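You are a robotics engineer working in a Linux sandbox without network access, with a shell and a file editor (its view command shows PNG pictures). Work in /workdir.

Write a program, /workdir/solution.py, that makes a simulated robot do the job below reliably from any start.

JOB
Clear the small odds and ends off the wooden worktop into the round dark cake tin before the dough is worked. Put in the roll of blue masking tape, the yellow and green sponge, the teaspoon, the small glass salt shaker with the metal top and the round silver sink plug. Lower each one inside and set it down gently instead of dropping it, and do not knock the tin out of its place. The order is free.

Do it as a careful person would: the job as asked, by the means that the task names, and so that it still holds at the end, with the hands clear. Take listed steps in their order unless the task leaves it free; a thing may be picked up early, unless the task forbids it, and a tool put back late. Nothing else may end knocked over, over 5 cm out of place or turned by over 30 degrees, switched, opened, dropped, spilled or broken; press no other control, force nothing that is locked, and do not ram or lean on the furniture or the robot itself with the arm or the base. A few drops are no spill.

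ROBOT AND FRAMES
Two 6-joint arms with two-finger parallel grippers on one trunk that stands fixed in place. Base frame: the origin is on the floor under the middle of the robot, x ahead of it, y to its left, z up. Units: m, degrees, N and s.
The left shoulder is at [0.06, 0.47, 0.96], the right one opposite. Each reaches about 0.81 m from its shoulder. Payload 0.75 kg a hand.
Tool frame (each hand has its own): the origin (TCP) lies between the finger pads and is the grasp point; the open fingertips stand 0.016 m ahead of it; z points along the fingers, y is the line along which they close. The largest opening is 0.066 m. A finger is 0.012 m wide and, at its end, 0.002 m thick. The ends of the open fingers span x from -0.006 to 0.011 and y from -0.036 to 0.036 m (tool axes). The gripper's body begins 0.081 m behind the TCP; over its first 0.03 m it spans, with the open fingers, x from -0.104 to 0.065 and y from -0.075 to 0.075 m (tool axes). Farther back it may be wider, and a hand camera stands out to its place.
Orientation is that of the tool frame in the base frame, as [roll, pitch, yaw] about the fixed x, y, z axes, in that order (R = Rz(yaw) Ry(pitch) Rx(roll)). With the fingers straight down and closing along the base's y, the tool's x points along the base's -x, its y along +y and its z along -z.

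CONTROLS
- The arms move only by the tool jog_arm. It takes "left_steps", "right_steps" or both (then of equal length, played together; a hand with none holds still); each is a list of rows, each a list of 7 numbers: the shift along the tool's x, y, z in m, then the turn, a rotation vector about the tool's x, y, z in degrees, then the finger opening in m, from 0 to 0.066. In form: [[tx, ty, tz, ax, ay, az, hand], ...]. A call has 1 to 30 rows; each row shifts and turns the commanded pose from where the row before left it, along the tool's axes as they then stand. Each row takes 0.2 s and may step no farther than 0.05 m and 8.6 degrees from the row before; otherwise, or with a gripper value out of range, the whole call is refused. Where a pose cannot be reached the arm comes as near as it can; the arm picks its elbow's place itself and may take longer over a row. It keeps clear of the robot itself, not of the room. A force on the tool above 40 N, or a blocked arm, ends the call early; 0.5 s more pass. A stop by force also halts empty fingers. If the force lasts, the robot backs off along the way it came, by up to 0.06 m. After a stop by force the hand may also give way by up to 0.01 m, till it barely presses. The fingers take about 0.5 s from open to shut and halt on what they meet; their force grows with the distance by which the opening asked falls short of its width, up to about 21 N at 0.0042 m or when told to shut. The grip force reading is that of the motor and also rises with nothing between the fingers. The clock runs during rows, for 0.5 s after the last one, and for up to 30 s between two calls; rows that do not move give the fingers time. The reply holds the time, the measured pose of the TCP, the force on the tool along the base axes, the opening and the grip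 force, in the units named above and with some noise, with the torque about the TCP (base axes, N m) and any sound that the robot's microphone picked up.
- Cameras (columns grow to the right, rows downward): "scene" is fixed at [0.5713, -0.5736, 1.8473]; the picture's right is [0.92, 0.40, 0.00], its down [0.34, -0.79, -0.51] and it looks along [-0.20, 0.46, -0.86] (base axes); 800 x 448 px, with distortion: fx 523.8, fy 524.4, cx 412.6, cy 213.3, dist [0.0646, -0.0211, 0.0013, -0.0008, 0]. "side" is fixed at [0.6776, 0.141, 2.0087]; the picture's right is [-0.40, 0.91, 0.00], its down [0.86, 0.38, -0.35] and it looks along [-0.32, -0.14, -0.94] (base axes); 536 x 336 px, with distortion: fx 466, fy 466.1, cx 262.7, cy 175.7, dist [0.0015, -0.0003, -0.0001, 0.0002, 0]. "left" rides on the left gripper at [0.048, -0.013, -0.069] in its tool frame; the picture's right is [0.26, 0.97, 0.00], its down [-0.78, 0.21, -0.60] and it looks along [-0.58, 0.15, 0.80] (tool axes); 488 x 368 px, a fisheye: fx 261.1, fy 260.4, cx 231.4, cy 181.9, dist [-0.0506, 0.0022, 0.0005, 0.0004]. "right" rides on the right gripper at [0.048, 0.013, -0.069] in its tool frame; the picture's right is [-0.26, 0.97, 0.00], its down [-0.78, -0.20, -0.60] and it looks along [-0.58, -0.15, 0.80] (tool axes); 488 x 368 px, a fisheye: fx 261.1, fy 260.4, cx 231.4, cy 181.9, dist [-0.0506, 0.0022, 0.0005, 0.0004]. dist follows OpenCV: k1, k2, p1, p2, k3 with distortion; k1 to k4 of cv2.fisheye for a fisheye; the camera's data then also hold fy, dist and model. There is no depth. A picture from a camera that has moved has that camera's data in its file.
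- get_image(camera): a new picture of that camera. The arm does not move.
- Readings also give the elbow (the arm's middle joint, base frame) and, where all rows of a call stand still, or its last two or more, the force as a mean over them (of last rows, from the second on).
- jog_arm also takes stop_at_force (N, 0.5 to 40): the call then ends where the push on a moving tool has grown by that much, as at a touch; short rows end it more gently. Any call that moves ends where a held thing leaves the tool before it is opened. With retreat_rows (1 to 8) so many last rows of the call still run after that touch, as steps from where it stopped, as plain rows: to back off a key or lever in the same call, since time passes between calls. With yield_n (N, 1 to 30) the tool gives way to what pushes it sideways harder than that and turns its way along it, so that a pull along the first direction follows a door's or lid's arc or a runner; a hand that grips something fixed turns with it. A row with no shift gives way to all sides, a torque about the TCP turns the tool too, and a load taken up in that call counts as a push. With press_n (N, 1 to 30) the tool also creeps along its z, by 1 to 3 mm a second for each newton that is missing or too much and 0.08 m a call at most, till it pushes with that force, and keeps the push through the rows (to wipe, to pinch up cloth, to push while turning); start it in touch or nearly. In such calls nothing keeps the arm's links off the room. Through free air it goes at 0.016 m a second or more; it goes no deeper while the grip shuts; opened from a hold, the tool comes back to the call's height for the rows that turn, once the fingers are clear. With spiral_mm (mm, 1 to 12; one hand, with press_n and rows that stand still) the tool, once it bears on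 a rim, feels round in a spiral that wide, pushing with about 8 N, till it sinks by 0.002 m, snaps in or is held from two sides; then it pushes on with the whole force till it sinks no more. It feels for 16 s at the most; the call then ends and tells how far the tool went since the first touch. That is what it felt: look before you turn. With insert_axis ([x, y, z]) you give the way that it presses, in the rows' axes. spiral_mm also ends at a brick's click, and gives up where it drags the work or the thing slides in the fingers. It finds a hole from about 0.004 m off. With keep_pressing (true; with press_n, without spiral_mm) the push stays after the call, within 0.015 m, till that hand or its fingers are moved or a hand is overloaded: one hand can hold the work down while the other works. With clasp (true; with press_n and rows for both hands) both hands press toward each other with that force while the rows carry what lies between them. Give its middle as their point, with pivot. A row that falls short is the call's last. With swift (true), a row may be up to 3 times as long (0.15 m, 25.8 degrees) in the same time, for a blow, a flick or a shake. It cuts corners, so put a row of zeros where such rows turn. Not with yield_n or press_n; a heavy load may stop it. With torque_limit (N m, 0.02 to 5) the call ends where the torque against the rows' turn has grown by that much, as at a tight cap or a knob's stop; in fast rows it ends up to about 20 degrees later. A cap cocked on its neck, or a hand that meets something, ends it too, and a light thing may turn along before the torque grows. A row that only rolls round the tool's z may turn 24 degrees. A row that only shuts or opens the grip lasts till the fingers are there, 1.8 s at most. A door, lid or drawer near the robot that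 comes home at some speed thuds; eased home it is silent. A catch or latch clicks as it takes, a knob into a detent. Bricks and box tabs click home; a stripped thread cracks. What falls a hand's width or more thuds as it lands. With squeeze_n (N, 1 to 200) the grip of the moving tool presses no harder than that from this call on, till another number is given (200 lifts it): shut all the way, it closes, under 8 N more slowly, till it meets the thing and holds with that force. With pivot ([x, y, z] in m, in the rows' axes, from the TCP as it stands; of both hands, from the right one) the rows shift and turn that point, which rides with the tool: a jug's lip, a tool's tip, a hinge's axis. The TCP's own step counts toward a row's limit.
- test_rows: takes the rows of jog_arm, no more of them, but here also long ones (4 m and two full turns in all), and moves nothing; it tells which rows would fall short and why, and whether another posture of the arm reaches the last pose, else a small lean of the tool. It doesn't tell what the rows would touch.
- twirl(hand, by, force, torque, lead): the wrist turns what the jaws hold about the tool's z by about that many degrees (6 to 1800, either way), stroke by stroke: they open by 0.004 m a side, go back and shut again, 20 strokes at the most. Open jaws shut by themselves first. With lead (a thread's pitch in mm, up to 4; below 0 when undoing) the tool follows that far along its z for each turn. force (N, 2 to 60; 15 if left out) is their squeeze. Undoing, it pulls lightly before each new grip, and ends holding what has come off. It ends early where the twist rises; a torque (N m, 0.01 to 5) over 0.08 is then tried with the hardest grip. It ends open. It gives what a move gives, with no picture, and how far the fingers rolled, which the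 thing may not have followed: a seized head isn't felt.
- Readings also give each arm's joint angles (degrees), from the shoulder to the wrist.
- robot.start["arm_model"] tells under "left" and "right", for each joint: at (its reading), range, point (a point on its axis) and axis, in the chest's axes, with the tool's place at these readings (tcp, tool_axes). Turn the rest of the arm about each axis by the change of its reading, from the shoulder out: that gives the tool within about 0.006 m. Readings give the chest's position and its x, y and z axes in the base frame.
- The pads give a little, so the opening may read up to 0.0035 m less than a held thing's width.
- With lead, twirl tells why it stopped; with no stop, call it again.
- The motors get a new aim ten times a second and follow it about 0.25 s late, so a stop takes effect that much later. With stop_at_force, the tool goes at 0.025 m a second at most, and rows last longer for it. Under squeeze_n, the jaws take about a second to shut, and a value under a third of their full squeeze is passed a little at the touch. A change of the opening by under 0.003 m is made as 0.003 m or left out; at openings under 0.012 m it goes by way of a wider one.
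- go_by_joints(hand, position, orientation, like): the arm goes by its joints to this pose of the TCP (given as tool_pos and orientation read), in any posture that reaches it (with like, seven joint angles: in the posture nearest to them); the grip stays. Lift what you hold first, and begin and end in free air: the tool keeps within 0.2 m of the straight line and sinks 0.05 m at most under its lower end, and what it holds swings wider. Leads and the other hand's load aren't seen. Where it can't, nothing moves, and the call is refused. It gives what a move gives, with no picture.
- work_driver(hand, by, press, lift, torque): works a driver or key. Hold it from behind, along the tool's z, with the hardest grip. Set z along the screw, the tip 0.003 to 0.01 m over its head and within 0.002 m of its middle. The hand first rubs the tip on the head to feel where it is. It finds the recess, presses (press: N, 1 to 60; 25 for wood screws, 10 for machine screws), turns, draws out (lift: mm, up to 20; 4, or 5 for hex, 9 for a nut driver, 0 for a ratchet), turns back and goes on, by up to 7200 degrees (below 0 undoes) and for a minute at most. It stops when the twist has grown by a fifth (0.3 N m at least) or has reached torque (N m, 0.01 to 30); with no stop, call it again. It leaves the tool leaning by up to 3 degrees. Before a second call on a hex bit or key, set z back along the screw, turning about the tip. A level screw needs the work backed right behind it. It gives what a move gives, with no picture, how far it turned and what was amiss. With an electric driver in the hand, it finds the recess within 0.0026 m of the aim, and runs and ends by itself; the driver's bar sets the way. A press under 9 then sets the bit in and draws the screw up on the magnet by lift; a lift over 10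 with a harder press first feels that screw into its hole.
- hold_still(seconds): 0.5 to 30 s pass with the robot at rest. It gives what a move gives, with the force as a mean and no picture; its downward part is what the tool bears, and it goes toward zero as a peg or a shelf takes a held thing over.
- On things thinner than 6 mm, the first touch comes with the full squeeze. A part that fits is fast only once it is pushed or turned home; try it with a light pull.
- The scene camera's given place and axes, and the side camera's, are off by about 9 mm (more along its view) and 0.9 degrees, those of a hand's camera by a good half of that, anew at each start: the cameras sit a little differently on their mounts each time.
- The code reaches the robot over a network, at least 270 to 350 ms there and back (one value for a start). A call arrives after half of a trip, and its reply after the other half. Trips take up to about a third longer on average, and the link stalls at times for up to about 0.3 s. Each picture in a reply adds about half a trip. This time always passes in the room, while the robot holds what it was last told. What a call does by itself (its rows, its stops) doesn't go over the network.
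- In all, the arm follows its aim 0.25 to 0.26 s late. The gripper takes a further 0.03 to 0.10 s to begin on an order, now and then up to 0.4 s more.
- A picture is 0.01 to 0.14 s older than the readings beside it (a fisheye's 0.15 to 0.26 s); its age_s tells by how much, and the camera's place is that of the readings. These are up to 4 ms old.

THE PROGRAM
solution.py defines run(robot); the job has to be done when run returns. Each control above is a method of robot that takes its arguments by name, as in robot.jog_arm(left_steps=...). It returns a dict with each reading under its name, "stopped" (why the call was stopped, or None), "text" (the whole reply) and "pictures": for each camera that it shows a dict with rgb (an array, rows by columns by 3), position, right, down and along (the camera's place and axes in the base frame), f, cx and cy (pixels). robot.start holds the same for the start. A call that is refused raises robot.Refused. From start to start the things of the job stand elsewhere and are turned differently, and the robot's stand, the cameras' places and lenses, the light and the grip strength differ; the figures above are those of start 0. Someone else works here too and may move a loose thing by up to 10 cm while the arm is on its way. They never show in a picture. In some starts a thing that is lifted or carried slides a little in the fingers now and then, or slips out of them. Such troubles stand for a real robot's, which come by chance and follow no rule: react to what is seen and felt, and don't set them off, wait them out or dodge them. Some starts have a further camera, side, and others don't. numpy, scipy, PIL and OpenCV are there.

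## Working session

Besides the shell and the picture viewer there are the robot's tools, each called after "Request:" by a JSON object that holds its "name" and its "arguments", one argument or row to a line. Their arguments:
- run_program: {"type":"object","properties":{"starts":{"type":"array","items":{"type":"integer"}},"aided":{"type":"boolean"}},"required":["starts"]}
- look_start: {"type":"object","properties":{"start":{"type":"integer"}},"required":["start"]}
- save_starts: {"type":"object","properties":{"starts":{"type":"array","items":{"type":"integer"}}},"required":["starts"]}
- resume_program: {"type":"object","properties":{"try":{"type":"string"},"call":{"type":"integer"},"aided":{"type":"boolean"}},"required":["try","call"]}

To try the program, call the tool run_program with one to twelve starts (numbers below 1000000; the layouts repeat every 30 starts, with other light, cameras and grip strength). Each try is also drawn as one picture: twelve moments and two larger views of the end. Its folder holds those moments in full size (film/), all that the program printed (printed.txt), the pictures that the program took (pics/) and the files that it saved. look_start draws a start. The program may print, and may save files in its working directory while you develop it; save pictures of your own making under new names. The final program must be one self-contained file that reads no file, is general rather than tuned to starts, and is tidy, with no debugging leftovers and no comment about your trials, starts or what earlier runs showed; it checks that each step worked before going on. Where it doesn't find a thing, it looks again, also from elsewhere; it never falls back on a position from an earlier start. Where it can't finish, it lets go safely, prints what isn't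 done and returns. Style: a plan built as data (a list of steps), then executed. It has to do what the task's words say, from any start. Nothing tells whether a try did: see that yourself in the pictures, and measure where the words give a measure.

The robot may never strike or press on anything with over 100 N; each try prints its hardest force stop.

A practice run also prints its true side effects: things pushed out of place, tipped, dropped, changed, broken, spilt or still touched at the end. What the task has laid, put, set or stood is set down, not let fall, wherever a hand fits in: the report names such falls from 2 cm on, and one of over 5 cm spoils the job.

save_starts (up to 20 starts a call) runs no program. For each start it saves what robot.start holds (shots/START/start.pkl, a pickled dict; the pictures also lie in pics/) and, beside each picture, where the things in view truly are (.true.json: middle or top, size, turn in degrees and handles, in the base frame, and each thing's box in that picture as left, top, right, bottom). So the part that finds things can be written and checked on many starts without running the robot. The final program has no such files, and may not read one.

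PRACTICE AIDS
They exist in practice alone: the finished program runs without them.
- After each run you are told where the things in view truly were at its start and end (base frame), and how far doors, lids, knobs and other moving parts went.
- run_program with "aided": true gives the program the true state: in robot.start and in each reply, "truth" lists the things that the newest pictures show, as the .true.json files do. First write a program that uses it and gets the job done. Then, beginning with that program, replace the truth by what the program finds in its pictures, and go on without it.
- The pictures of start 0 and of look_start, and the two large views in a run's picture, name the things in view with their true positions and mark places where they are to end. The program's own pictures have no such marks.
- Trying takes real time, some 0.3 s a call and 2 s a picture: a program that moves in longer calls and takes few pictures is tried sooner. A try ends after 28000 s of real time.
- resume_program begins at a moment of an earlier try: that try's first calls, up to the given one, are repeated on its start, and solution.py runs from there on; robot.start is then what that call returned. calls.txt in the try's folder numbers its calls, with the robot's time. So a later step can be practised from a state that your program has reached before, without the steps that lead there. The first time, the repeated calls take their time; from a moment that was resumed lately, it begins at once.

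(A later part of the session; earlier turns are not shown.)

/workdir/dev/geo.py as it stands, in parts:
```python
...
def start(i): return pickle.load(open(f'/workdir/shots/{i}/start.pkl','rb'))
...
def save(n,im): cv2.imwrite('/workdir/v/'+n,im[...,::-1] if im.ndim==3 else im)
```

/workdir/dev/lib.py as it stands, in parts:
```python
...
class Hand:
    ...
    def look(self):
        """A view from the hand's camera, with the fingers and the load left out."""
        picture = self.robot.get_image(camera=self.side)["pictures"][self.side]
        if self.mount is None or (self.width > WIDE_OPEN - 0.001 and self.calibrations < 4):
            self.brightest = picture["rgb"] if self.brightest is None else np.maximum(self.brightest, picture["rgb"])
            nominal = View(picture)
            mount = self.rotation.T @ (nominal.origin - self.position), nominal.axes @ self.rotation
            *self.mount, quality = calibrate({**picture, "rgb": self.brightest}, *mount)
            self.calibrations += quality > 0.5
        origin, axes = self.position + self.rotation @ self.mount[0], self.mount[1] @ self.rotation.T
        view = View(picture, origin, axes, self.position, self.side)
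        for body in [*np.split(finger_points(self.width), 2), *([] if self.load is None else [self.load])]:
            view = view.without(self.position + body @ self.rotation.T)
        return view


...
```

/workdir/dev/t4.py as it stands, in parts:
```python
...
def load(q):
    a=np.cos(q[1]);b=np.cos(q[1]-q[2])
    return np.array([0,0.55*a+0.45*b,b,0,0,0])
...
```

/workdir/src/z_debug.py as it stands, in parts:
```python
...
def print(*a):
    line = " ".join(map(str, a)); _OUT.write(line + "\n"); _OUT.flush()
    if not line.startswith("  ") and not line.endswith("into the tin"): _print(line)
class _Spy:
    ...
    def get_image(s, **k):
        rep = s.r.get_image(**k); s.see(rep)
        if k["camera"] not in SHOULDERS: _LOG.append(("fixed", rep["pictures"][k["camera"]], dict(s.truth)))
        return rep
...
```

```bash
cd /workdir; cat src/e_plan.py; sed -n 230,348p runs/026_start134/calls.txt | tr '\n' ';' | sed 's/jog_arm/j/g; s/get_image/IMG/g'; echo; ls runs/026_start134/pics | grep png | tail -50 | tr '\n' ' '
```

```text
# ---------------------------------------------------------------- planning

LEANS = np.radians(np.arange(-50, 51, 5))
ALL_YAWS = np.radians(np.arange(0, 360, 15))
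REGRASP_COST = 0.15
REPEAT_COST = 0.03
BLOCKED_COST = 0.4
HOPELESS = 2.0
MOST_TRIES = 10
TIN_INSIDE = 0.098
TIN_SPOTS = np.mgrid[-7:8, -7:8].reshape(2, -1).T / 100
SUPPORTS = {PLUG: TIN, SPONGE: TIN, SPOON: SPONGE, SHAKER: TIN, TAPE: SPONGE}
LEVELS = {PLUG: TIN_FLOOR, SPONGE: TIN_FLOOR, SPOON: TIN_FLOOR + 0.031, SHAKER: TIN_FLOOR, TAPE: TIN_FLOOR + 0.037}


class Scene:
    """What is known: the poses of the things, which are in the tin, and what has been tried with each."""

    def __init__(self):
        self.poses = {}
        self.packed = set()
        self.worktop = np.zeros((0, 2))
        self.tried = {name: [] for name in GRIPS}
        self.blocked = {name: [] for name in ORDER}

    def note(self, name, pose):
        """Take a new pose of a thing. What lies in the tin goes along with it."""
        if name == TIN:
            for inside in self.packed:
                self.poses[inside] = self.poses[inside] + np.r_[(pose - self.poses[TIN])[:3], 0]
        self.poses.pop({SHAKER: TOPPLED, TOPPLED: SHAKER}.get(name), None)
        self.poses[name] = np.array(pose)

    def outline_worktop(self):
        """The worktop reaches at least as far as the things that have stood on it: its two corners."""
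        feet = np.vstack([self.worktop, *(placed(SHAPES[name].skin, pose)[:, :2] for name, pose in self.poses.items())])
        self.worktop = np.array([feet.min(0), feet.max(0)])

    def solids(self, *but):
        """The room that the things take, less the named ones."""
        return [(*placed(np.array([[x, y, 0]]), pose)[0, :2], middle, half, pose[2] + top)
                for name, pose in self.poses.items() if name not in but
                for x, y, middle, half, top in SHAPES[name].solids]

    def missing(self):
        """The things whose place is not known."""
        return {TIN, MILL, *ORDER} - {SHAKER if name == TOPPLED else name for name in self.poses}

    def to_fetch(self, name):
        return name in self.poses and name not in self.packed and len(self.tried[name]) < MOST_TRIES


@dataclass(frozen=True)
class Step:
    """Take a thing from one pose to another with one grip.

    The goal lies in the tin if the tin's pose is given. With stand_up the thing is turned upright on the way.
    """
    name: str
    side: str
    hold: tuple
    lean: float
    source: np.ndarray
    goal: np.ndarray
    tin: np.ndarray = None
    stand_up: bool = False


def risk(margin):
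    """The cost of a clearance: 1 at a touch, and next to nothing from two centimetres on."""
    return np.exp(-np.maximum(margin, -0.04) / 0.004)


def tall(solids):
    return [solid for solid in solids if solid[4] > TABLE + 0.05]


def grasp_pose(name, pose, hold, lean):
    rotation = attitude(pose[..., 3] + hold[3], lean, hold[4])
    pads = placed(np.array([hold[:3]]), pose)[..., 0, :]
    return pads - rotation @ (FINGERTIP - GRIPS[name].depth * UP), rotation


def way_in(rotation):
    """The line, one metre high, by which a grasp is neared: upright, or along the fingers to keep the thing in view."""
    along = rotation[..., 2] / rotation[..., 2:, 2]
    return np.where(rotation[..., 2:, 0] < 0, along, UP)


def turned(poses, yaws):
    """Each pose with each of some yaws added."""
    return (np.reshape(poses, (-1, 1, 4)) + np.outer(yaws, [0, 0, 0, 1])).reshape(-1, 4)


def look_alikes(name, poses):
    """The poses at which a thing lies just as it does at the given ones."""
    period = SHAPES[name].period
    return turned(poses, np.arange(0, 6, period) if period else ALL_YAWS)


def grasp_room(side, name, poses, hold, lean, solids, picking):
    """Clearance of the hand (-1 out of reach) and its wrist roll, for each pose of a thing."""
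    position, rotation = grasp_pose(name, poses, hold, lean)
    rise = 0.04 * way_in(rotation) if picking else (TABLE + TIN_RIM + 0.012 - poses[:, 2:3]) * UP
    joints = joints_for(side, position, rotation)
    room = np.minimum(joint_room(joints), joint_room(joints_for(side, position + rise, rotation)))
    free = room > 0
    cloud = hand_points(GRIPS[name].opening if picking else GRIPS[name].release)
    points = position[free, None] + cloud @ np.swapaxes(rotation[free], 1, 2)
    rooms = [room[free], clearance(points, solids), points[:, -len(HAND_BODY):, 2].min(1) - TABLE - 0.005]
    if picking:
        rooms.append(clearance(points + rise[free, None], tall(solids)))
    room[free], room[~free] = np.min(rooms, axis=0), -1
    return room, joints[:, 5]


def grasps_of(name):
    """The hands, holds and leans for a thing. One that sags does so least with the fingers pointing toward it."""
    grip = GRIPS[name]
    return [(side, hold, lean) for side in SHOULDERS for hold in grip.holds for lean in LEANS
            if not grip.sag or lean * np.sign(hold[0] * np.cos(hold[3]) + hold[1] * np.sin(hold[3])) < 0.1]


def grasp_costs(name, poses, solids, picking, grasps=None):
    """Cost and wrist roll of each way to grasp a thing (rows) at each of some poses (columns)."""
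    grasps = grasps or grasps_of(name)
    rooms, twists = zip(*(grasp_room(side, name, poses, hold, lean, solids, picking) for side, hold, lean in grasps))
    slants = [[0.02 * (lean + 0.15) ** 2 + 0.3 * abs(hold[4])] for _, hold, lean in grasps]
    return risk(np.array(rooms)) + slants, np.array(twists)


def repeat_costs(name, poses, tried):
    """The cost of taking a thing much as an earlier step tried to, for each way (rows) and pose (columns)."""
    grasps = grasps_of(name)
    repeats = np.zeros((len(grasps), len(poses)))
    for step in tried:
        same_grasp = [(side, hold) == (step.side, step.hold) and abs(lean - step.lean) < 0.3
                      for side, hold, lean in grasps]
        offsets = poses - step.source
        repeats += np.outer(same_grasp, (np.hypot(*offsets.T[:2]) < 0.02) & (np.cos(offsets[:, 3]) > 0.85))
    return REPEAT_COST * repeats ** 2


def best_step(name, source, goal, solids, tried, tin=None):
    """The step with most room at both ends, little lean and little turning of the wrist."""
    sources, goals = look_alikes(name, source), look_alikes(name, goal)
    pick, pick_twist = grasp_costs(name, sources, solids, True)
    pick += repeat_costs(name, sources, tried)
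    put, put_twist = grasp_costs(name, goals, solids if tin is None else tall(solids), tin is None)
    cost = pick[:, :, None] + put[:, None] + 0.003 * np.abs(pick_twist[:, :, None] - put_twist[:, None])
    grasp, start, end = np.unravel_index(np.argmin(cost), cost.shape)
    return Step(name, *grasps_of(name)[grasp], sources[start], goals[end], tin)


def footprint(name, poses):
    """The middles and radii of the discs that a thing covers at each of some poses."""
    solids = np.array(SHAPES[name].solids, float)
    return placed(solids[:, :3] * [1, 1, 0], poses)[..., :2], solids[:, 2] + solids[:, 3]


def pair_costs(name, poses, other, other_poses):
    """The cost of each pair of poses of two things in the tin: one rests on the other, or keeps away from it."""
    if SUPPORTS[other] == name:
        return risk(0.026 - np.linalg.norm(poses[:, None, :2] - other_poses[:, :2], axis=-1))
    (middles, radii), (other_middles, other_radii) = footprint(name, poses), footprint(other, other_poses)
    distances = np.linalg.norm(middles[:, None, :, None] - other_middles[:, None], axis=-1)
    return risk((distances - radii[:, None] - other_radii).min((2, 3)))


def stopovers(name, scene, solids):
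    """Poses on the worktop near the tin at which a thing can be put down for another grip, and their costs."""
    (low_x, low_y), (high_x, high_y) = worktop = scene.worktop
    places = np.mgrid[low_x + 0.035:high_x:0.035, low_y:high_y:0.04, TABLE:TABLE + 1, 0:1].reshape(4, -1).T
    places = places[np.abs(np.linalg.norm(places[:, :2] - scene.poses[TIN][:2], axis=1) - 0.21) < 0.07]
    stops = turned(places, ALL_YAWS[::2])
    skins = placed(SHAPES[name].skin, stops)
    on_worktop = ((skins[..., :2] > worktop[0]) & (skins[..., :2] < worktop[1])).all((1, 2))
    gaps = clearance(skins, solids)
    return stops[on_worktop & (gaps > 0.015)], risk(gaps[on_worktop & (gaps > 0.015)] - 0.008)


def ways_to_fetch(name, scene, solids):
    """The stopovers, first of them None for no stop, and the cost of each grasp (rows) by way of each (columns)."""
    if not scene.to_fetch(name):
        return [None], np.zeros((len(grasps_of(name)), 1))
    sources = look_alikes(name, scene.poses[name])
    direct = grasp_costs(name, sources, solids, True)[0] + repeat_costs(name, sources, scene.tried[name])
    direct = direct.min(1, keepdims=True)
    stops, stop_costs = stopovers(name, scene, solids)
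    at_stop = grasp_costs(name, stops, solids, True)[0]
    there = (direct + at_stop).min(0)
    if not SHAPES[name].period:
        there = np.where((stops[:, None, :2] == stops[:, :2]).all(2), there, np.inf).min(1, initial=np.inf)
    return [None, *stops], np.c_[direct, REGRASP_COST + stop_costs + there + at_stop]


def stood_up(side, hold, lean):
    """What a grasp of the toppled shaker becomes when the hand has turned it upright."""
    return side, (0, 0, SHAPES[SHAKER].height / 2 + hold[0], hold[3], 0), lean + np.cos(hold[3]) * np.pi / 2


def steps_to_stand_up(scene):
    """The steps that stand a toppled shaker on its foot, after turning it on the worktop if need be."""
    source, solids, grasps = scene.poses[TOPPLED], scene.solids(TOPPLED), grasps_of(TOPPLED)
    stands, stand_costs = stopovers(SHAKER, scene, solids)
    put = grasp_costs(SHAKER, stands, solids, True, [stood_up(*grasp) for grasp in grasps])[0] + stand_costs
    stops, fetch = ways_to_fetch(TOPPLED, scene, solids)
    total = fetch.min(1) + put.min(1, initial=np.inf)
    if total.min() > HOPELESS:
        return []
    best = total.argmin()
    stop = stops[fetch[best].argmin()]
    steps = [] if stop is None else [best_step(TOPPLED, source, stop, solids, scene.tried[TOPPLED])]
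    start = source if stop is None else stop
    way = np.hypot(*(stands - start).T[:2]) - 0.1 * np.cos(stands[:, 3] - start[3])
    return [*steps, Step(TOPPLED, *grasps[best], start, stands[np.argmin(put[best] + 0.03 * way)], stand_up=True)]


class Options:
    """The poses in the tin that a thing can be given, what each costs, and the steps that take it there."""

    def __init__(self, name, scene, gone):
        self.name, self.tin, self.tried = name, scene.poses[TIN], scene.tried[name]
        self.source = scene.poses[name] if scene.to_fetch(name) else None
        if name in scene.packed:
            self.spots, self.costs = scene.poses[name][None], np.zeros(1)
            return
        self.solids = scene.solids(name, *gone)
        self.spots, self.costs = self.spots_in_tin()
        for offset in scene.blocked[name]:
            self.costs += BLOCKED_COST * (np.linalg.norm(self.spots[:, :2] - self.tin[:2] - offset, axis=1) < 0.025)
        put = grasp_costs(name, look_alikes(name, self.spots), tall(self.solids), False)[0]
        put = put.reshape(len(put), len(self.spots), -1).min(2)
        self.stops, fetch = ways_to_fetch(name, scene, self.solids)
        total = fetch.min(1, keepdims=True) + put
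        self.costs += total.min(0)
        self.ways = fetch.argmin(1)[total.argmin(0)]

    def spots_in_tin(self):
        period = SHAPES[self.name].period
        spots = np.c_[TIN_SPOTS + self.tin[:2], np.tile([self.tin[2] + LEVELS[self.name], 0], (len(TIN_SPOTS), 1))]
        spots = turned(spots, ALL_YAWS[ALL_YAWS < period - 0.01] if period else [0])
        middles, radii = footprint(self.name, spots)
        wall = TIN_INSIDE - (np.linalg.norm(middles - self.tin[:2], axis=-1) + radii).max(1)
        return spots[wall > 0.006], risk(wall[wall > 0.006])

    def steps(self, index):
        if self.source is None or self.costs[index] > HOPELESS:
            return []
        stop = self.stops[self.ways[index]]
        if stop is None:
            return [best_step(self.name, self.source, self.spots[index], self.solids, self.tried, self.tin)]
        return [best_step(self.name, self.source, stop, self.solids, self.tried),
                best_step(self.name, stop, self.spots[index], self.solids, self.tried, self.tin)]


def make_plan(scene):
    """The steps that are left, for the arrangement in the tin that leaves most room for things and hands.

    Once the sponge and the shaker have their places, those of the other three do not depend on each other.
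    """
    options, gone = {}, []
    for name in ORDER:
        options[name] = Options(name, scene, gone)
        if options[name].source is not None and options[name].costs.min() <= HOPELESS:
            gone.append(name)
    pairs = {(name, other): pair_costs(name, options[name].spots, other, options[other].spots)
             for name in (SPONGE, SHAKER) for other in ORDER if other not in (name, SPONGE)}
    others = (PLUG, SPOON, TAPE)

    def costs_of(name, sponge):
        return options[name].costs + pairs[SPONGE, name][sponge] + pairs[SHAKER, name]

    total = options[SPONGE].costs[:, None] + options[SHAKER].costs + pairs[SPONGE, SHAKER]
    total += [sum(costs_of(name, sponge).min(1) for name in others) for sponge in range(len(total))]
    chosen = dict(zip((SPONGE, SHAKER), np.unravel_index(np.argmin(total), total.shape)))
    chosen.update({name: np.argmin(costs_of(name, chosen[SPONGE])[chosen[SHAKER]]) for name in others})
    first = steps_to_stand_up(scene) if scene.to_fetch(TOPPLED) else []
    return first + [step for name in ORDER for step in options[name].steps(chosen[name])]


230 674.6 s j;231 677.3 s j;232 679.8 s j;233 681.6 s j;234 686.5 s j;235 686.9 s IMG;236 689.9 s j;237 690.3 s IMG;238 693.2 s j;239 693.6 s IMG;240 697.2 s j;241 697.6 s IMG;242 703.0 s j;243 703.4 s IMG;244 706.5 s j;245 706.9 s IMG;246 709.9 s j;247 710.2 s IMG;248 713.8 s j;249 714.2 s IMG;250 714.7 s IMG;251 715.3 s IMG;252 747.6 s j;253 754.5 s j;254 756.0 s j;255 756.4 s IMG;256 759.0 s j;257 759.4 s IMG;258 765.8 s j;259 766.2 s IMG;260 768.8 s j;261 769.1 s IMG;262 770.8 s j;263 773.3 s j;264 775.2 s j;265 776.7 s j;266 778.6 s j;267 782.9 s j;268 785.5 s j;269 787.0 s j;270 788.3 s j;271 789.6 s j;272 790.9 s j;273 792.2 s j;274 795.4 s j;275 798.2 s j;276 799.7 s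 j;277 801.6 s j;278 809.7 s j;279 816.0 s j;280 816.4 s IMG;281 819.0 s j;282 819.4 s IMG;283 821.2 s j;284 823.5 s j;285 825.2 s j;286 826.8 s j;287 828.8 s j;288 830.9 s j;289 832.2 s j;290 834.9 s j;291 837.4 s j;292 839.2 s j;293 844.8 s j;294 845.2 s IMG;295 847.9 s j;296 848.3 s IMG;297 850.9 s j;298 851.4 s IMG;299 854.0 s j;300 854.5 s IMG;301 859.2 s j;302 859.6 s IMG;303 862.3 s j;304 862.7 s IMG;305 865.4 s j;306 865.8 s IMG;307 868.7 s j;308 869.3 s IMG;309 869.9 s IMG;310 870.5 s IMG;311 905.0 s j;312 905.5 s IMG;313 908.4 s j;314 908.8 s IMG;315 911.5 s j;316 911.9 s IMG;317 914.6 s j;318 915.0 s IMG;319 919.5 s j;320 919.9 s IMG;321 922.8 s j;322 923.3 s IMG;323 926.0 s j;324 926.4 s IMG;325 929.1 s j;326 929.5 s IMG;327 930.0 s IMG;328 930.6 s IMG;329 966.5 s j;330 967.0 s IMG;331 970.0 s j;332 970.5 s IMG;333 973.4 s j;334 973.8 s IMG;335 977.3 s j;336 977.7 s IMG;337 983.7 s j;338 984.1 s IMG;339 987.2 s j;340 987.6 s IMG;341 990.5 s j;342 990.9 s IMG;343 994.4 s j;344 994.8 s IMG;345 995.3 s IMG;346 995.9 s IMG;347 1028.1 s j;348 1030.2 s j;
241_right.png 243_right.png 258_left.png 260_left.png 272_left.png 274_left.png 276_left.png 278_left.png 280_right.png 283_right.png 285_right.png 287_right.png 288_scene.png 289_side.png 294_left.png 296_left.png 298_left.png 300_left.png 320_right.png 322_right.png 335_right.png 337_right.png 339_right.png 341_right.png 343_left.png 345_left.png 347_left.png 349_left.png 350_scene.png 351_side.png 353_right.png 355_right.png 357_right.png 359_right.png 362_left.png 364_left.png 366_left.png 368_left.png 369_scene.png 370_side.png 372_right.png 374_right.png 376_right.png 378_right.png 381_left.png 383_left.png 385_left.png 387_left.png 388_scene.png 389_side.png 
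```

```bash
cd /workdir/runs/026_start134; python3 -c "
from PIL import Image, ImageDraw
names=['258_left','260_left','274_left','276_left','294_left','298_left','300_left','320_right','322_right','335_right','337_right','345_left']
W,H=488,368
im=Image.new('RGB',(W*4,H*3))
for i,n in enumerate(names):
    p=Image.open(f'pics/{n}.png').convert('RGB'); ImageDraw.Draw(p).text((5,5),n,fill='red'); im.paste(p,(i%4*W,i//4*H))
im.save('/tmp/m134.png')
"; for n in 300_left 320_right 322_right; do python3 -c "
import json;d=json.load(open('pics/$n.json'));print('$n',d['position'],d['along'])"; done; cd /workdir; grep -n -A22 "^class Grip" src/a_shapes.py; grep -n -A30 "^GRIPS" src/a_shapes.py; cat src/z_debug.py | head -90
```

```text
300_left [0.4059, 0.3229, 1.0294] [-0.2709, 0.3483, -0.8973]
320_right [0.3149, -0.0351, 1.0542] [0.1278, 0.8791, -0.4591]
322_right [0.3172, -0.0052, 0.9955] [0.1218, 0.8741, -0.4702]
156:class Grip:
157-    """Where the pads take a thing (x, y, z, yaw and cant of the hand), how far from the fingertips, and how hard.
158-
159-    A thing that sags hangs lower by that share of the distance from the pads.
160-    """
161-    holds: tuple
162-    depth: float
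163-    opening: float
164-    release: float
165-    widths: tuple
166-    squeeze: float = 200
167-    sag: float = 0.0
168-
169-
170-SPOON_EDGE = mirrored([(58, 0, 8.2), (54, 6.8, 8), (45, 11, 7.4), (33, 14, 6.7), (22, 11.5, 9), (15, 5.3, 10.5),
171-                       (10, 1.8, 11.2), (0, 1.3, 11.9), (-7, 1.6, 12.3), (-22, 2.3, 11), (-32, 2.7, 5.6),
172-                       (-52, 3.4, 2.3), (-74, 4.2, 0.8), (-80, 3.4, 0.6), (-82, 0, 0.5)])
173-SHAKER_DOME = Outline("metal", (circle(0.0157, 0.076), circle(0.0095, 0.083)))
174-SHAKER_COLLAR = np.vstack([circle(0.0175, 0.064), circle(0.0175, 0.076)])
175-SALT_TOP = Outline("metal", (circle(0.0156, 0.0485),), behind=SHAKER_COLLAR)
176-SALT_COLUMN = Outline("metal", (circle(0.0163, 0.002), circle(0.0153, 0.049)), behind=SHAKER_COLLAR)
177-LYING_SALT = slices((-0.042, 0.0177), (0.006, 0.016), 0.02)
178-LYING_CAP = slices((0.023, 0.012), (0.034, 0.012), 0.021)
204:GRIPS = {
205-    PLUG: Grip(((0, 0, 0.021, 0, 0),), 0.006, 0.04, 0.032, (0.008, 0.024)),
206-    # The sponge is as wide as the open hand, so it is taken across a corner.
207-    SPONGE: Grip(tuple((0.033, side * 0.019, 0.02, side * np.pi / 4 + yaw, 0)
208-                       for side in (-1, 1) for yaw in (0, np.pi)),
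209-                 0.01, 0.066, 0.062, (0.012, 0.052), squeeze=6, sag=0.3),
210-    # A canted hand reaches a spoon that lies close along the tin's wall.
211-    SPOON: Grip(tuple((-0.012, 0, 0.0105, yaw, cant) for yaw in (0, np.pi) for cant in (0, -0.33, 0.33)),
212-                0.007, 0.026, 0.018, (0.0005, 0.01)),
213-    # The fingers let go wider than the diagonal of the roll's wall, so that it cannot wedge between them.
214-    TAPE: Grip(((0, 0.047, 0.016, 0, 0), (0, -0.047, 0.016, 0, 0)), 0.007, 0.04, 0.039, (0.011, 0.024)),
215-    SHAKER: Grip(((0, 0, 0.069, 0, 0),), 0.012, 0.056, 0.048, (0.025, 0.044)),
216-    TOPPLED: Grip(tuple((0.004, 0, 0.017, yaw, 0) for yaw in (0, np.pi)), 0.01, 0.06, 0.052, (0.025, 0.046)),
217-}
218-
219-


import pickle as _pk, time as _tm, traceback as _tb
_LOG = []
_OUT = open("full.txt", "w"); _print = print
def print(*a):
    line = " ".join(map(str, a)); _OUT.write(line + "\n"); _OUT.flush()
    if not line.startswith("  ") and not line.endswith("into the tin"): _print(line)
class _Spy:
    def __init__(s, r): s.r = r; s.start = r.start; s.Refused = r.Refused; s.truth = {}; s.t = 0; s.see(r.start)
    def see(s, rep):
        for t in rep.get("truth") or []:
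            if t["name"] == TIN and TIN in s.truth and apart(t["centre"], s.truth[TIN]["centre"]) > 0.0015: print("   TIN MOVED", ((np.array(t["centre"]) - s.truth[TIN]["centre"]) * 1e3).round())
            s.truth[t["name"]] = t
        s.t = rep.get("time", s.t)
    def jog_arm(s, **k):
        rep = s.r.jog_arm(**k); s.see(rep); h = "left" if "left_steps" in k else "right"
        o = {a: b for a, b in k.items() if not a.endswith("steps")}
        _LOG.append(("jog", k, {a: b for a, b in rep.items() if a != "pictures"}))
        extra = [l for l in rep["text"].split("\n") if any(w in l for w in ("sound", "heard", "short", "reach"))]
        if _VERBOSE or rep["stopped"] or extra:
            _OUT.write(f"      [{s.t:.0f}s {h[0]} {len(k[h + '_steps'])}r {o or ''} {rep[h + '_tool_pos']} w{rep[h + '_gripper_width'] * 1e3:.1f} g{rep[h + '_gripper_force']} F{rep[h + '_ft_force']} {rep['stopped'] or ''} {extra or ''}]\n")
        if rep["stopped"] or extra: _print("   !!", f"{s.t:.0f}s", (rep["stopped"] or "")[:90], str(extra)[:90])
        return rep
    def get_image(s, **k):
        rep = s.r.get_image(**k); s.see(rep)
        if k["camera"] not in SHOULDERS: _LOG.append(("fixed", rep["pictures"][k["camera"]], dict(s.truth)))
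        return rep
    def __getattr__(s, n): return getattr(s.r, n)
_VERBOSE = True
def _err(job, name):
    t = job.robot.truth.get(SHAKER if name == TOPPLED else name)
    if t is None or name not in job.poses: return "-"
    p = job.poses[name].copy()
    if name == SPOON: p[:2] -= 0.012 * np.array([np.cos(p[3]), np.sin(p[3])])
    return f"{name[-6:]} {((p[:2] - t['centre'][:2]) * 1e3).round().astype(int)} z{(p[2] - TABLE) * 1e3:.1f}"
def _wrap(cls, n, after):
    f = getattr(cls, n)
    def g(self, *a, **k):
        r = f(self, *a, **k); after(self, r, *a); return r
    setattr(cls, n, g)
_wrap(Job, "interpret", lambda j, r, v: print("   survey", " | ".join(_err(j, n) for n in SHAPES), {n[-4:]: p.round(3).tolist() for n, p in j.poses.items()} if not j.robot.truth else ""))
_wrap(Job, "measure", lambda j, r, h, n: print("   measure", _err(j, n), f"q{_Q[0]:.2f}", "true", (j.robot.truth.get(n) or {}).get("centre")))
_wrap(Hand, "lower", lambda h, r, p, *a: print(f"  lowered {(h.position[2] - p[2]) * 1e3:+.1f} {r} xy {((h.position - p)[:2] * 1e3).round()}"))
def _after(j, r, s):
    h = j.hands[s.side]; h.look(); print("   placed", " | ".join(_err(j, n) + f" t{(j.robot.truth.get(n) or {}).get('tilt')}" for n in (TIN, *[n for n in ORDER if n in j.packed])))
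_wrap(Job, "put_in_tin", _after)
_wrap(Job, "sight", lambda j, r, h, n, *a: print("   sight", r, _err(j, n), np.degrees(h.tilt).round(1), f"q{_Q[0]:.2f}"))
_wrap(Job, "refine", lambda j, r, h, n, v: print("   refine", r, _err(j, n), np.degrees(h.tilt).round(1), f"q{_Q[0]:.2f}"))
_wrap(Job, "check_neighbours", lambda j, r, v, h, n: print("   nb", " | ".join(_err(j, o) for o in (TIN, MILL, SHAKER) if o in j.poses and apart(j.poses[o], j.poses[n]) < 0.25)))
_exec = Job.execute
def _execute(j, s):
    print(f"   step lean {np.degrees(s.lean):.0f} hold {np.round(s.hold, 3).tolist()} room {j.room_to_pick(s) * 1e3:.0f}/{grasp_room(s.side, s.name, s.goal[None], s.hold, s.lean, tall(j.scene.solids(s.name)), False)[0][0] * 1e3:.0f} from {s.source.round(3).tolist()} to {s.goal.round(3).tolist()}"); _exec(j, s)
Job.execute = _execute
def _keep(h, v): _LOG.append(("look", h.side, v.picture, v.origin, v.axes, v.pivot, h.rotation, h.width, h.load, h.tilt, dict(h.robot.truth), {n: p.copy() for n, p in _JOB[0].poses.items()}, set(_JOB[0].packed)))
_wrap(Hand, "look", _keep)
def _held(h, v):
    c = _JOB[0].carried
    if h.load is not None and c and c[0].name in h.robot.truth:
        t = h.robot.truth[c[0].name]; p, r = h.pose; p0, r0 = grasp_pose(c[0].name, c[1], c[0].hold, c[0].lean)
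        mid = placed(np.array([[-0.012 * (c[0].name == SPOON), 0, SHAPES[c[0].name].height / 2]]), c[1])[0]
        print("   held off", ((t["centre"] - p - r @ r0.T @ (mid - p0)) * 1e3).round(), "tilt", t.get("tilt"), "w", round(h.width * 1e3, 1))
_wrap(Hand, "look", _held)
_Q, _JOB, _fit, _find = [0], [None], fit, find
def fit(*a, **k):
    r = _fit(*a, **k); _Q[0] = r.quality; return r
def find(*a, **k):
    r = _find(*a, **k); _Q[0] = (r.share if a[1] == TIN else r.quality) if r else 0; return r
def run(robot):
    t0 = _tm.process_time(); _JOB[0] = Job(_Spy(robot))
    try: _JOB[0].run()
    except Exception: print(_tb.format_exc())
    finally:
        print("cpu", round(_tm.process_time() - t0), "robot", _JOB[0].robot.t); _pk.dump(_LOG, open("log.pkl", "wb"))
```

View /tmp/m134.png

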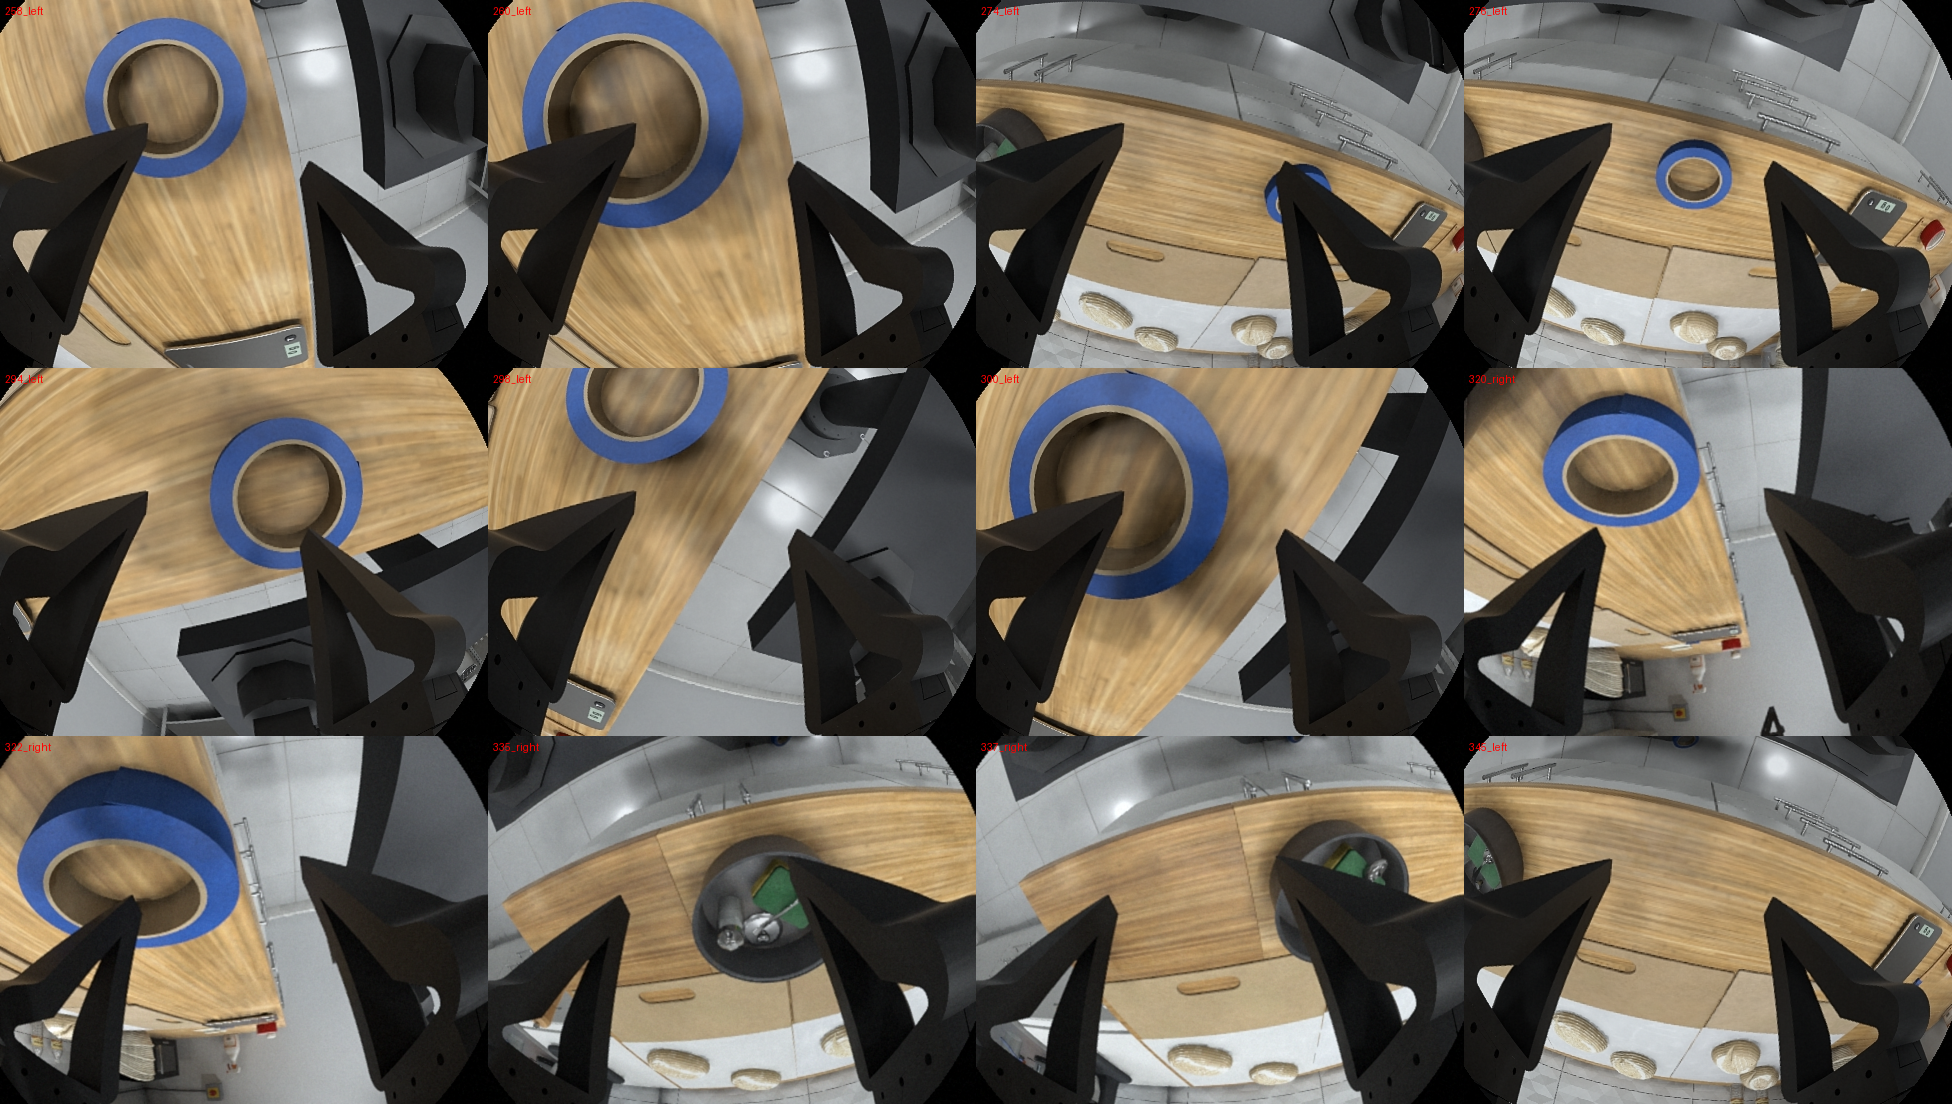

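```bash
cd /workdir; cp solution.py dev/final_026.py; rm -rf dev/src_026; cp -r src dev/src_026; cat > solution.py <<'E'
def run(robot):
    print(robot.start["text"][:1500])
    for t in robot.start.get("truth") or []:
        print(t["name"], t["centre"], t.get("tilt"))
    r = robot.get_image(camera="scene")
    for t in r.get("truth") or []:
        print(t["name"], t["centre"], t.get("tilt"))
    r = robot.get_image(camera="right")
E
ls runs/026_start125/pics | grep png | tail -75 | tr '\n' ' '
```

```text
189_left.png 191_left.png 193_left.png 211_left.png 213_left.png 215_left.png 217_left.png 219_right.png 221_right.png 223_right.png 226_right.png 227_scene.png 228_side.png 232_left.png 234_left.png 241_left.png 243_left.png 246_left.png 248_left.png 264_left.png 266_left.png 268_left.png 270_left.png 272_right.png 274_right.png 276_right.png 278_right.png 279_scene.png 280_side.png 283_left.png 285_left.png 292_left.png 294_left.png 296_left.png 298_left.png 314_left.png 316_left.png 318_left.png 320_left.png 322_right.png 325_right.png 327_right.png 329_right.png 330_scene.png 331_side.png 334_left.png 336_left.png 344_left.png 346_left.png 348_left.png 350_left.png 367_left.png 369_left.png 371_left.png 373_left.png 375_right.png 377_right.png 379_right.png 381_right.png 382_scene.png 383_side.png 386_left.png 388_left.png 396_left.png 398_left.png 409_left.png 411_left.png 413_left.png 415_left.png 417_right.png 420_right.png 422_right.png 424_right.png 425_scene.png 426_side.png 
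```

Request:
{"name": "resume_program", "arguments": {
  "try": "026_start134",
  "call": 287,
  "aided": true
}}

```text
start 134: the program ran to its end; ended at 830 s after 2 calls; force stops 0; side effects: masking tape is still touched; picture: runs/027_start134/film.png
truly, at the start (base frame, m): masking tape middle [0.399, 0.407, 0.912], turned 13.0 degrees; cake tin middle [0.455, -0.106, 0.937], turned -2.0 degrees; sponge middle [0.54, -0.29, 0.916]; teaspoon middle [0.504, 0.157, 0.907], turned -171.0 degrees; salt shaker middle [0.384, 0.107, 0.944], turned 2.0 degrees; plug middle [0.45, -0.335, 0.913], turned 67.0 degrees; salt mill middle [0.5, -0.53, 0.99], turned -90.0 degrees
truly, at the end (base frame, m): masking tape middle [0.372, 0.084, 0.94], turned -23.0 degrees; cake tin middle [0.456, -0.107, 0.937], turned -3.0 degrees; sponge middle [0.445, -0.077, 0.92]; teaspoon middle [0.453, -0.087, 0.938], turned 130.0 degrees; salt shaker middle [0.451, -0.165, 0.948], turned -12.0 degrees; plug middle [0.509, -0.126, 0.917], turned 75.0 degrees; kitchen scale tare button middle [0.359, 0.755, 0.919], slid to -0.0 (shut 0.0, open 0.002); kitchen scale middle [0.445, 0.81, 0.909], turned -90.0 degrees
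truly, parts that move: kitchen scale tare button slides from 0 (shut) to 2 (open) mm: -0 at the start, -0 to -0 on the way, -0 at the end; top tool unit drawer slides from 0 (shut) to 475 (open) mm: 0 at the start, 0 to 0 on the way, 0 at the end; right pantry cupboard door turns from 0 (shut) to 108 (open) degrees: 0 at the start, 0 to 0 on the way, 0 at the end; left pantry cupboard door turns from 0 (shut) to 108 (open) degrees: 0 at the start, 0 to 0 on the way, 0 at the end; second tool unit drawer slides from 0 (shut) to 475 (open) mm: 0 at the start, 0 to 0 on the way, 0 at the end
time: 828.8
left_tool_pos: [0.2881, 0.5015, 1.1605]
left_orientation: [-177.6, -0.3, -179.3]
left_ft_force: [5.5, 0.5, 2.1]
left_torque: [-0.04, -0.06, 0.03]
left_gripper_width: 0.0659
left_gripper_force: 0.0
left_joint angles: [-9.8, -20.8, 0.0, 91.6, 2.4, 109.8, -8.4]
left_elbow: [0.01, 0.4611, 1.2619]
right_tool_pos: [0.3267, 0.0798, 0.9565]
right_orientation: [176.4, 26.1, -91.1]
right_ft_force: [0.0, 0.1, -10.3]
right_torque: [0.33, -0.05, -0.03]
right_gripper_width: 0.0173
right_gripper_force: 22.4
right_joint angles: [59.0, 40.3, 0.0, 52.5, 17.3, 66.9, -34.8]
right_elbow: [0.183, -0.2649, 1.1501]
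right joints allow a turn about the tool's z of: [210.0, -140.0]
chest position: [-0.0002, 0.0, 0.9602]
chest axes: [[1.0, 0.0, 0.0], [0.0, 1.0, 0.0], [0.0, 0.0, 1.0]]
masking tape [0.372, 0.084, 0.939] 0
cake tin [0.456, -0.107, 0.937] 0
sponge [0.445, -0.077, 0.92] None
teaspoon [0.453, -0.087, 0.938] 8
salt shaker [0.451, -0.165, 0.948] 0
plug [0.509, -0.126, 0.917] 0
kitchen scale tare button [0.359, 0.755, 0.919] None
kitchen scale [0.445, 0.81, 0.909] 0
left pantry cupboard door [0.364, 0.079, 0.505] None
masking tape [0.372, 0.084, 0.939] 0
cake tin [0.456, -0.107, 0.937] 0
sponge [0.445, -0.077, 0.92] None
teaspoon [0.453, -0.087, 0.938] 8
salt shaker [0.451, -0.165, 0.948] 0
plug [0.509, -0.126, 0.917] 0
kitchen scale tare button [0.359, 0.755, 0.919] None
kitchen scale [0.445, 0.81, 0.909] 0
left pantry cupboard door [0.364, 0.079, 0.505] None
```

Request:
{"name": "resume_program", "arguments": {
  "try": "026_start134",
  "call": 288,
  "aided": true
}}

```text
start 134: the program ran to its end; ended at 832 s after 2 calls; force stops 0; side effects: masking tape on the floor; masking tape was dropped, not set down; picture: runs/028_start134/film.png
truly, at the start (base frame, m): masking tape middle [0.399, 0.407, 0.912], turned 13.0 degrees; cake tin middle [0.455, -0.106, 0.937], turned -2.0 degrees; sponge middle [0.54, -0.29, 0.916]; teaspoon middle [0.504, 0.157, 0.907], turned -171.0 degrees; salt shaker middle [0.384, 0.107, 0.944], turned 2.0 degrees; plug middle [0.45, -0.335, 0.913], turned 67.0 degrees; salt mill middle [0.5, -0.53, 0.99], turned -90.0 degrees
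truly, at the end (base frame, m): masking tape middle [0.196, 0.152, 0.051], turned 66.0 degrees; cake tin middle [0.456, -0.107, 0.937], turned -3.0 degrees; sponge middle [0.445, -0.077, 0.92]; teaspoon middle [0.453, -0.087, 0.938], turned 130.0 degrees; salt shaker middle [0.451, -0.165, 0.948], turned -12.0 degrees; plug middle [0.509, -0.126, 0.917], turned 75.0 degrees; kitchen scale tare button middle [0.359, 0.755, 0.919], slid to -0.0 (shut 0.0, open 0.002); kitchen scale middle [0.445, 0.81, 0.909], turned -90.0 degrees
truly, parts that move: kitchen scale tare button slides from 0 (shut) to 2 (open) mm: -0 at the start, -0 to -0 on the way, -0 at the end; left pantry cupboard door turns from 0 (shut) to 108 (open) degrees: 0 at the start, 0 to 0 on the way, 0 at the end
time: 830.9
left_tool_pos: [0.288, 0.5015, 1.1606]
left_orientation: [-177.7, -0.3, -179.3]
left_ft_force: [-1.0, -0.2, -1.1]
left_torque: [-0.02, 0.12, 0.02]
left_gripper_width: 0.0659
left_gripper_force: 0.0
left_joint angles: [-9.8, -20.8, 0.0, 91.6, 2.4, 109.9, -8.4]
left_elbow: [0.01, 0.4611, 1.2619]
right_tool_pos: [0.3255, 0.0739, 1.0202]
right_orientation: [176.7, 26.9, -90.6]
right_ft_force: [-5.5, -9.8, -1.6]
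right_torque: [-0.23, 0.19, 0.17]
right_gripper_width: 0.0
right_gripper_force: 17.1
right_joint angles: [58.7, 38.7, 0.0, 43.4, 16.8, 76.6, -32.4]
right_elbow: [0.182, -0.2699, 1.1571]
right joints allow a turn about the tool's z of: [200.0, -140.0]
chest position: [-0.0002, 0.0, 0.9602]
chest axes: [[1.0, 0.0, 0.0], [0.0, 1.0, 0.0], [0.0, 0.0, 1.0]]
heard: thud
stopped in row 6 (right hand): the held thing left the tool; the commanded pose is now the measured one
masking tape [0.172, 0.117, 0.092] 41
cake tin [0.456, -0.107, 0.937] 0
sponge [0.445, -0.077, 0.92] None
teaspoon [0.453, -0.087, 0.938] 8
salt shaker [0.451, -0.165, 0.948] 0
plug [0.509, -0.126, 0.917] 0
kitchen scale tare button [0.359, 0.755, 0.919] None
kitchen scale [0.445, 0.81, 0.909] 0
masking tape [0.196, 0.15, 0.051] 53
cake tin [0.456, -0.107, 0.937] 0
sponge [0.445, -0.077, 0.92] None
teaspoon [0.453, -0.087, 0.938] 8
salt shaker [0.451, -0.165, 0.948] 0
plug [0.509, -0.126, 0.917] 0
kitchen scale tare button [0.359, 0.755, 0.919] None
kitchen scale [0.445, 0.81, 0.909] 0
```

```bash
cd /workdir; cp dev/final_026.py solution.py; cd runs/026_start125; python3 -c "
from PIL import Image, ImageDraw
names=['189_left','191_left','193_left','241_left','243_left','246_left','248_left','292_left','294_left','296_left','396_left','398_left']
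W,H=488,368
im=Image.new('RGB',(W*4,H*3))
for i,n in enumerate(names):
    p=Image.open(f'pics/{n}.png').convert('RGB'); ImageDraw.Draw(p).text((5,5),n,fill='red'); im.paste(p,(i%4*W,i//4*H))
im.save('/tmp/m125.png')
"; cd /workdir; grep -l "load has left" runs/*/printed.txt | while read f; do d=$(dirname $f); s=$d/full.txt; [ -f $s ] || s=$f; echo "$d: $(grep -v '^  ' $s | grep -B1 'load has left' | grep -v -E 'Setback|--' | cut -d: -f1 | tr '\n' ',')"; done
```

```text
runs/014_start0: masking tape,masking tape,
runs/014_start11: masking tape,masking tape,
runs/014_start12: masking tape,
runs/014_start20: masking tape,
runs/014_start27: plug,salt shaker,
runs/015_start11: teaspoon,teaspoon,
runs/015_start24: salt shaker,
runs/015_start44: teaspoon,masking tape,
runs/016_start15: salt shaker,
runs/016_start23: teaspoon,
runs/016_start37: masking tape,
runs/017_start104: masking tape,
runs/017_start106: teaspoon,salt shaker,
runs/017_start111: teaspoon,
runs/018_start101: salt shaker,
runs/018_start104: plug,
runs/018_start60: teaspoon,
runs/018_start72: salt shaker,
runs/018_start86: teaspoon,teaspoon,
runs/018_start87: plug,teaspoon,
runs/025_start120: masking tape,
runs/026_start134: salt shaker,masking tape,masking tape,
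```

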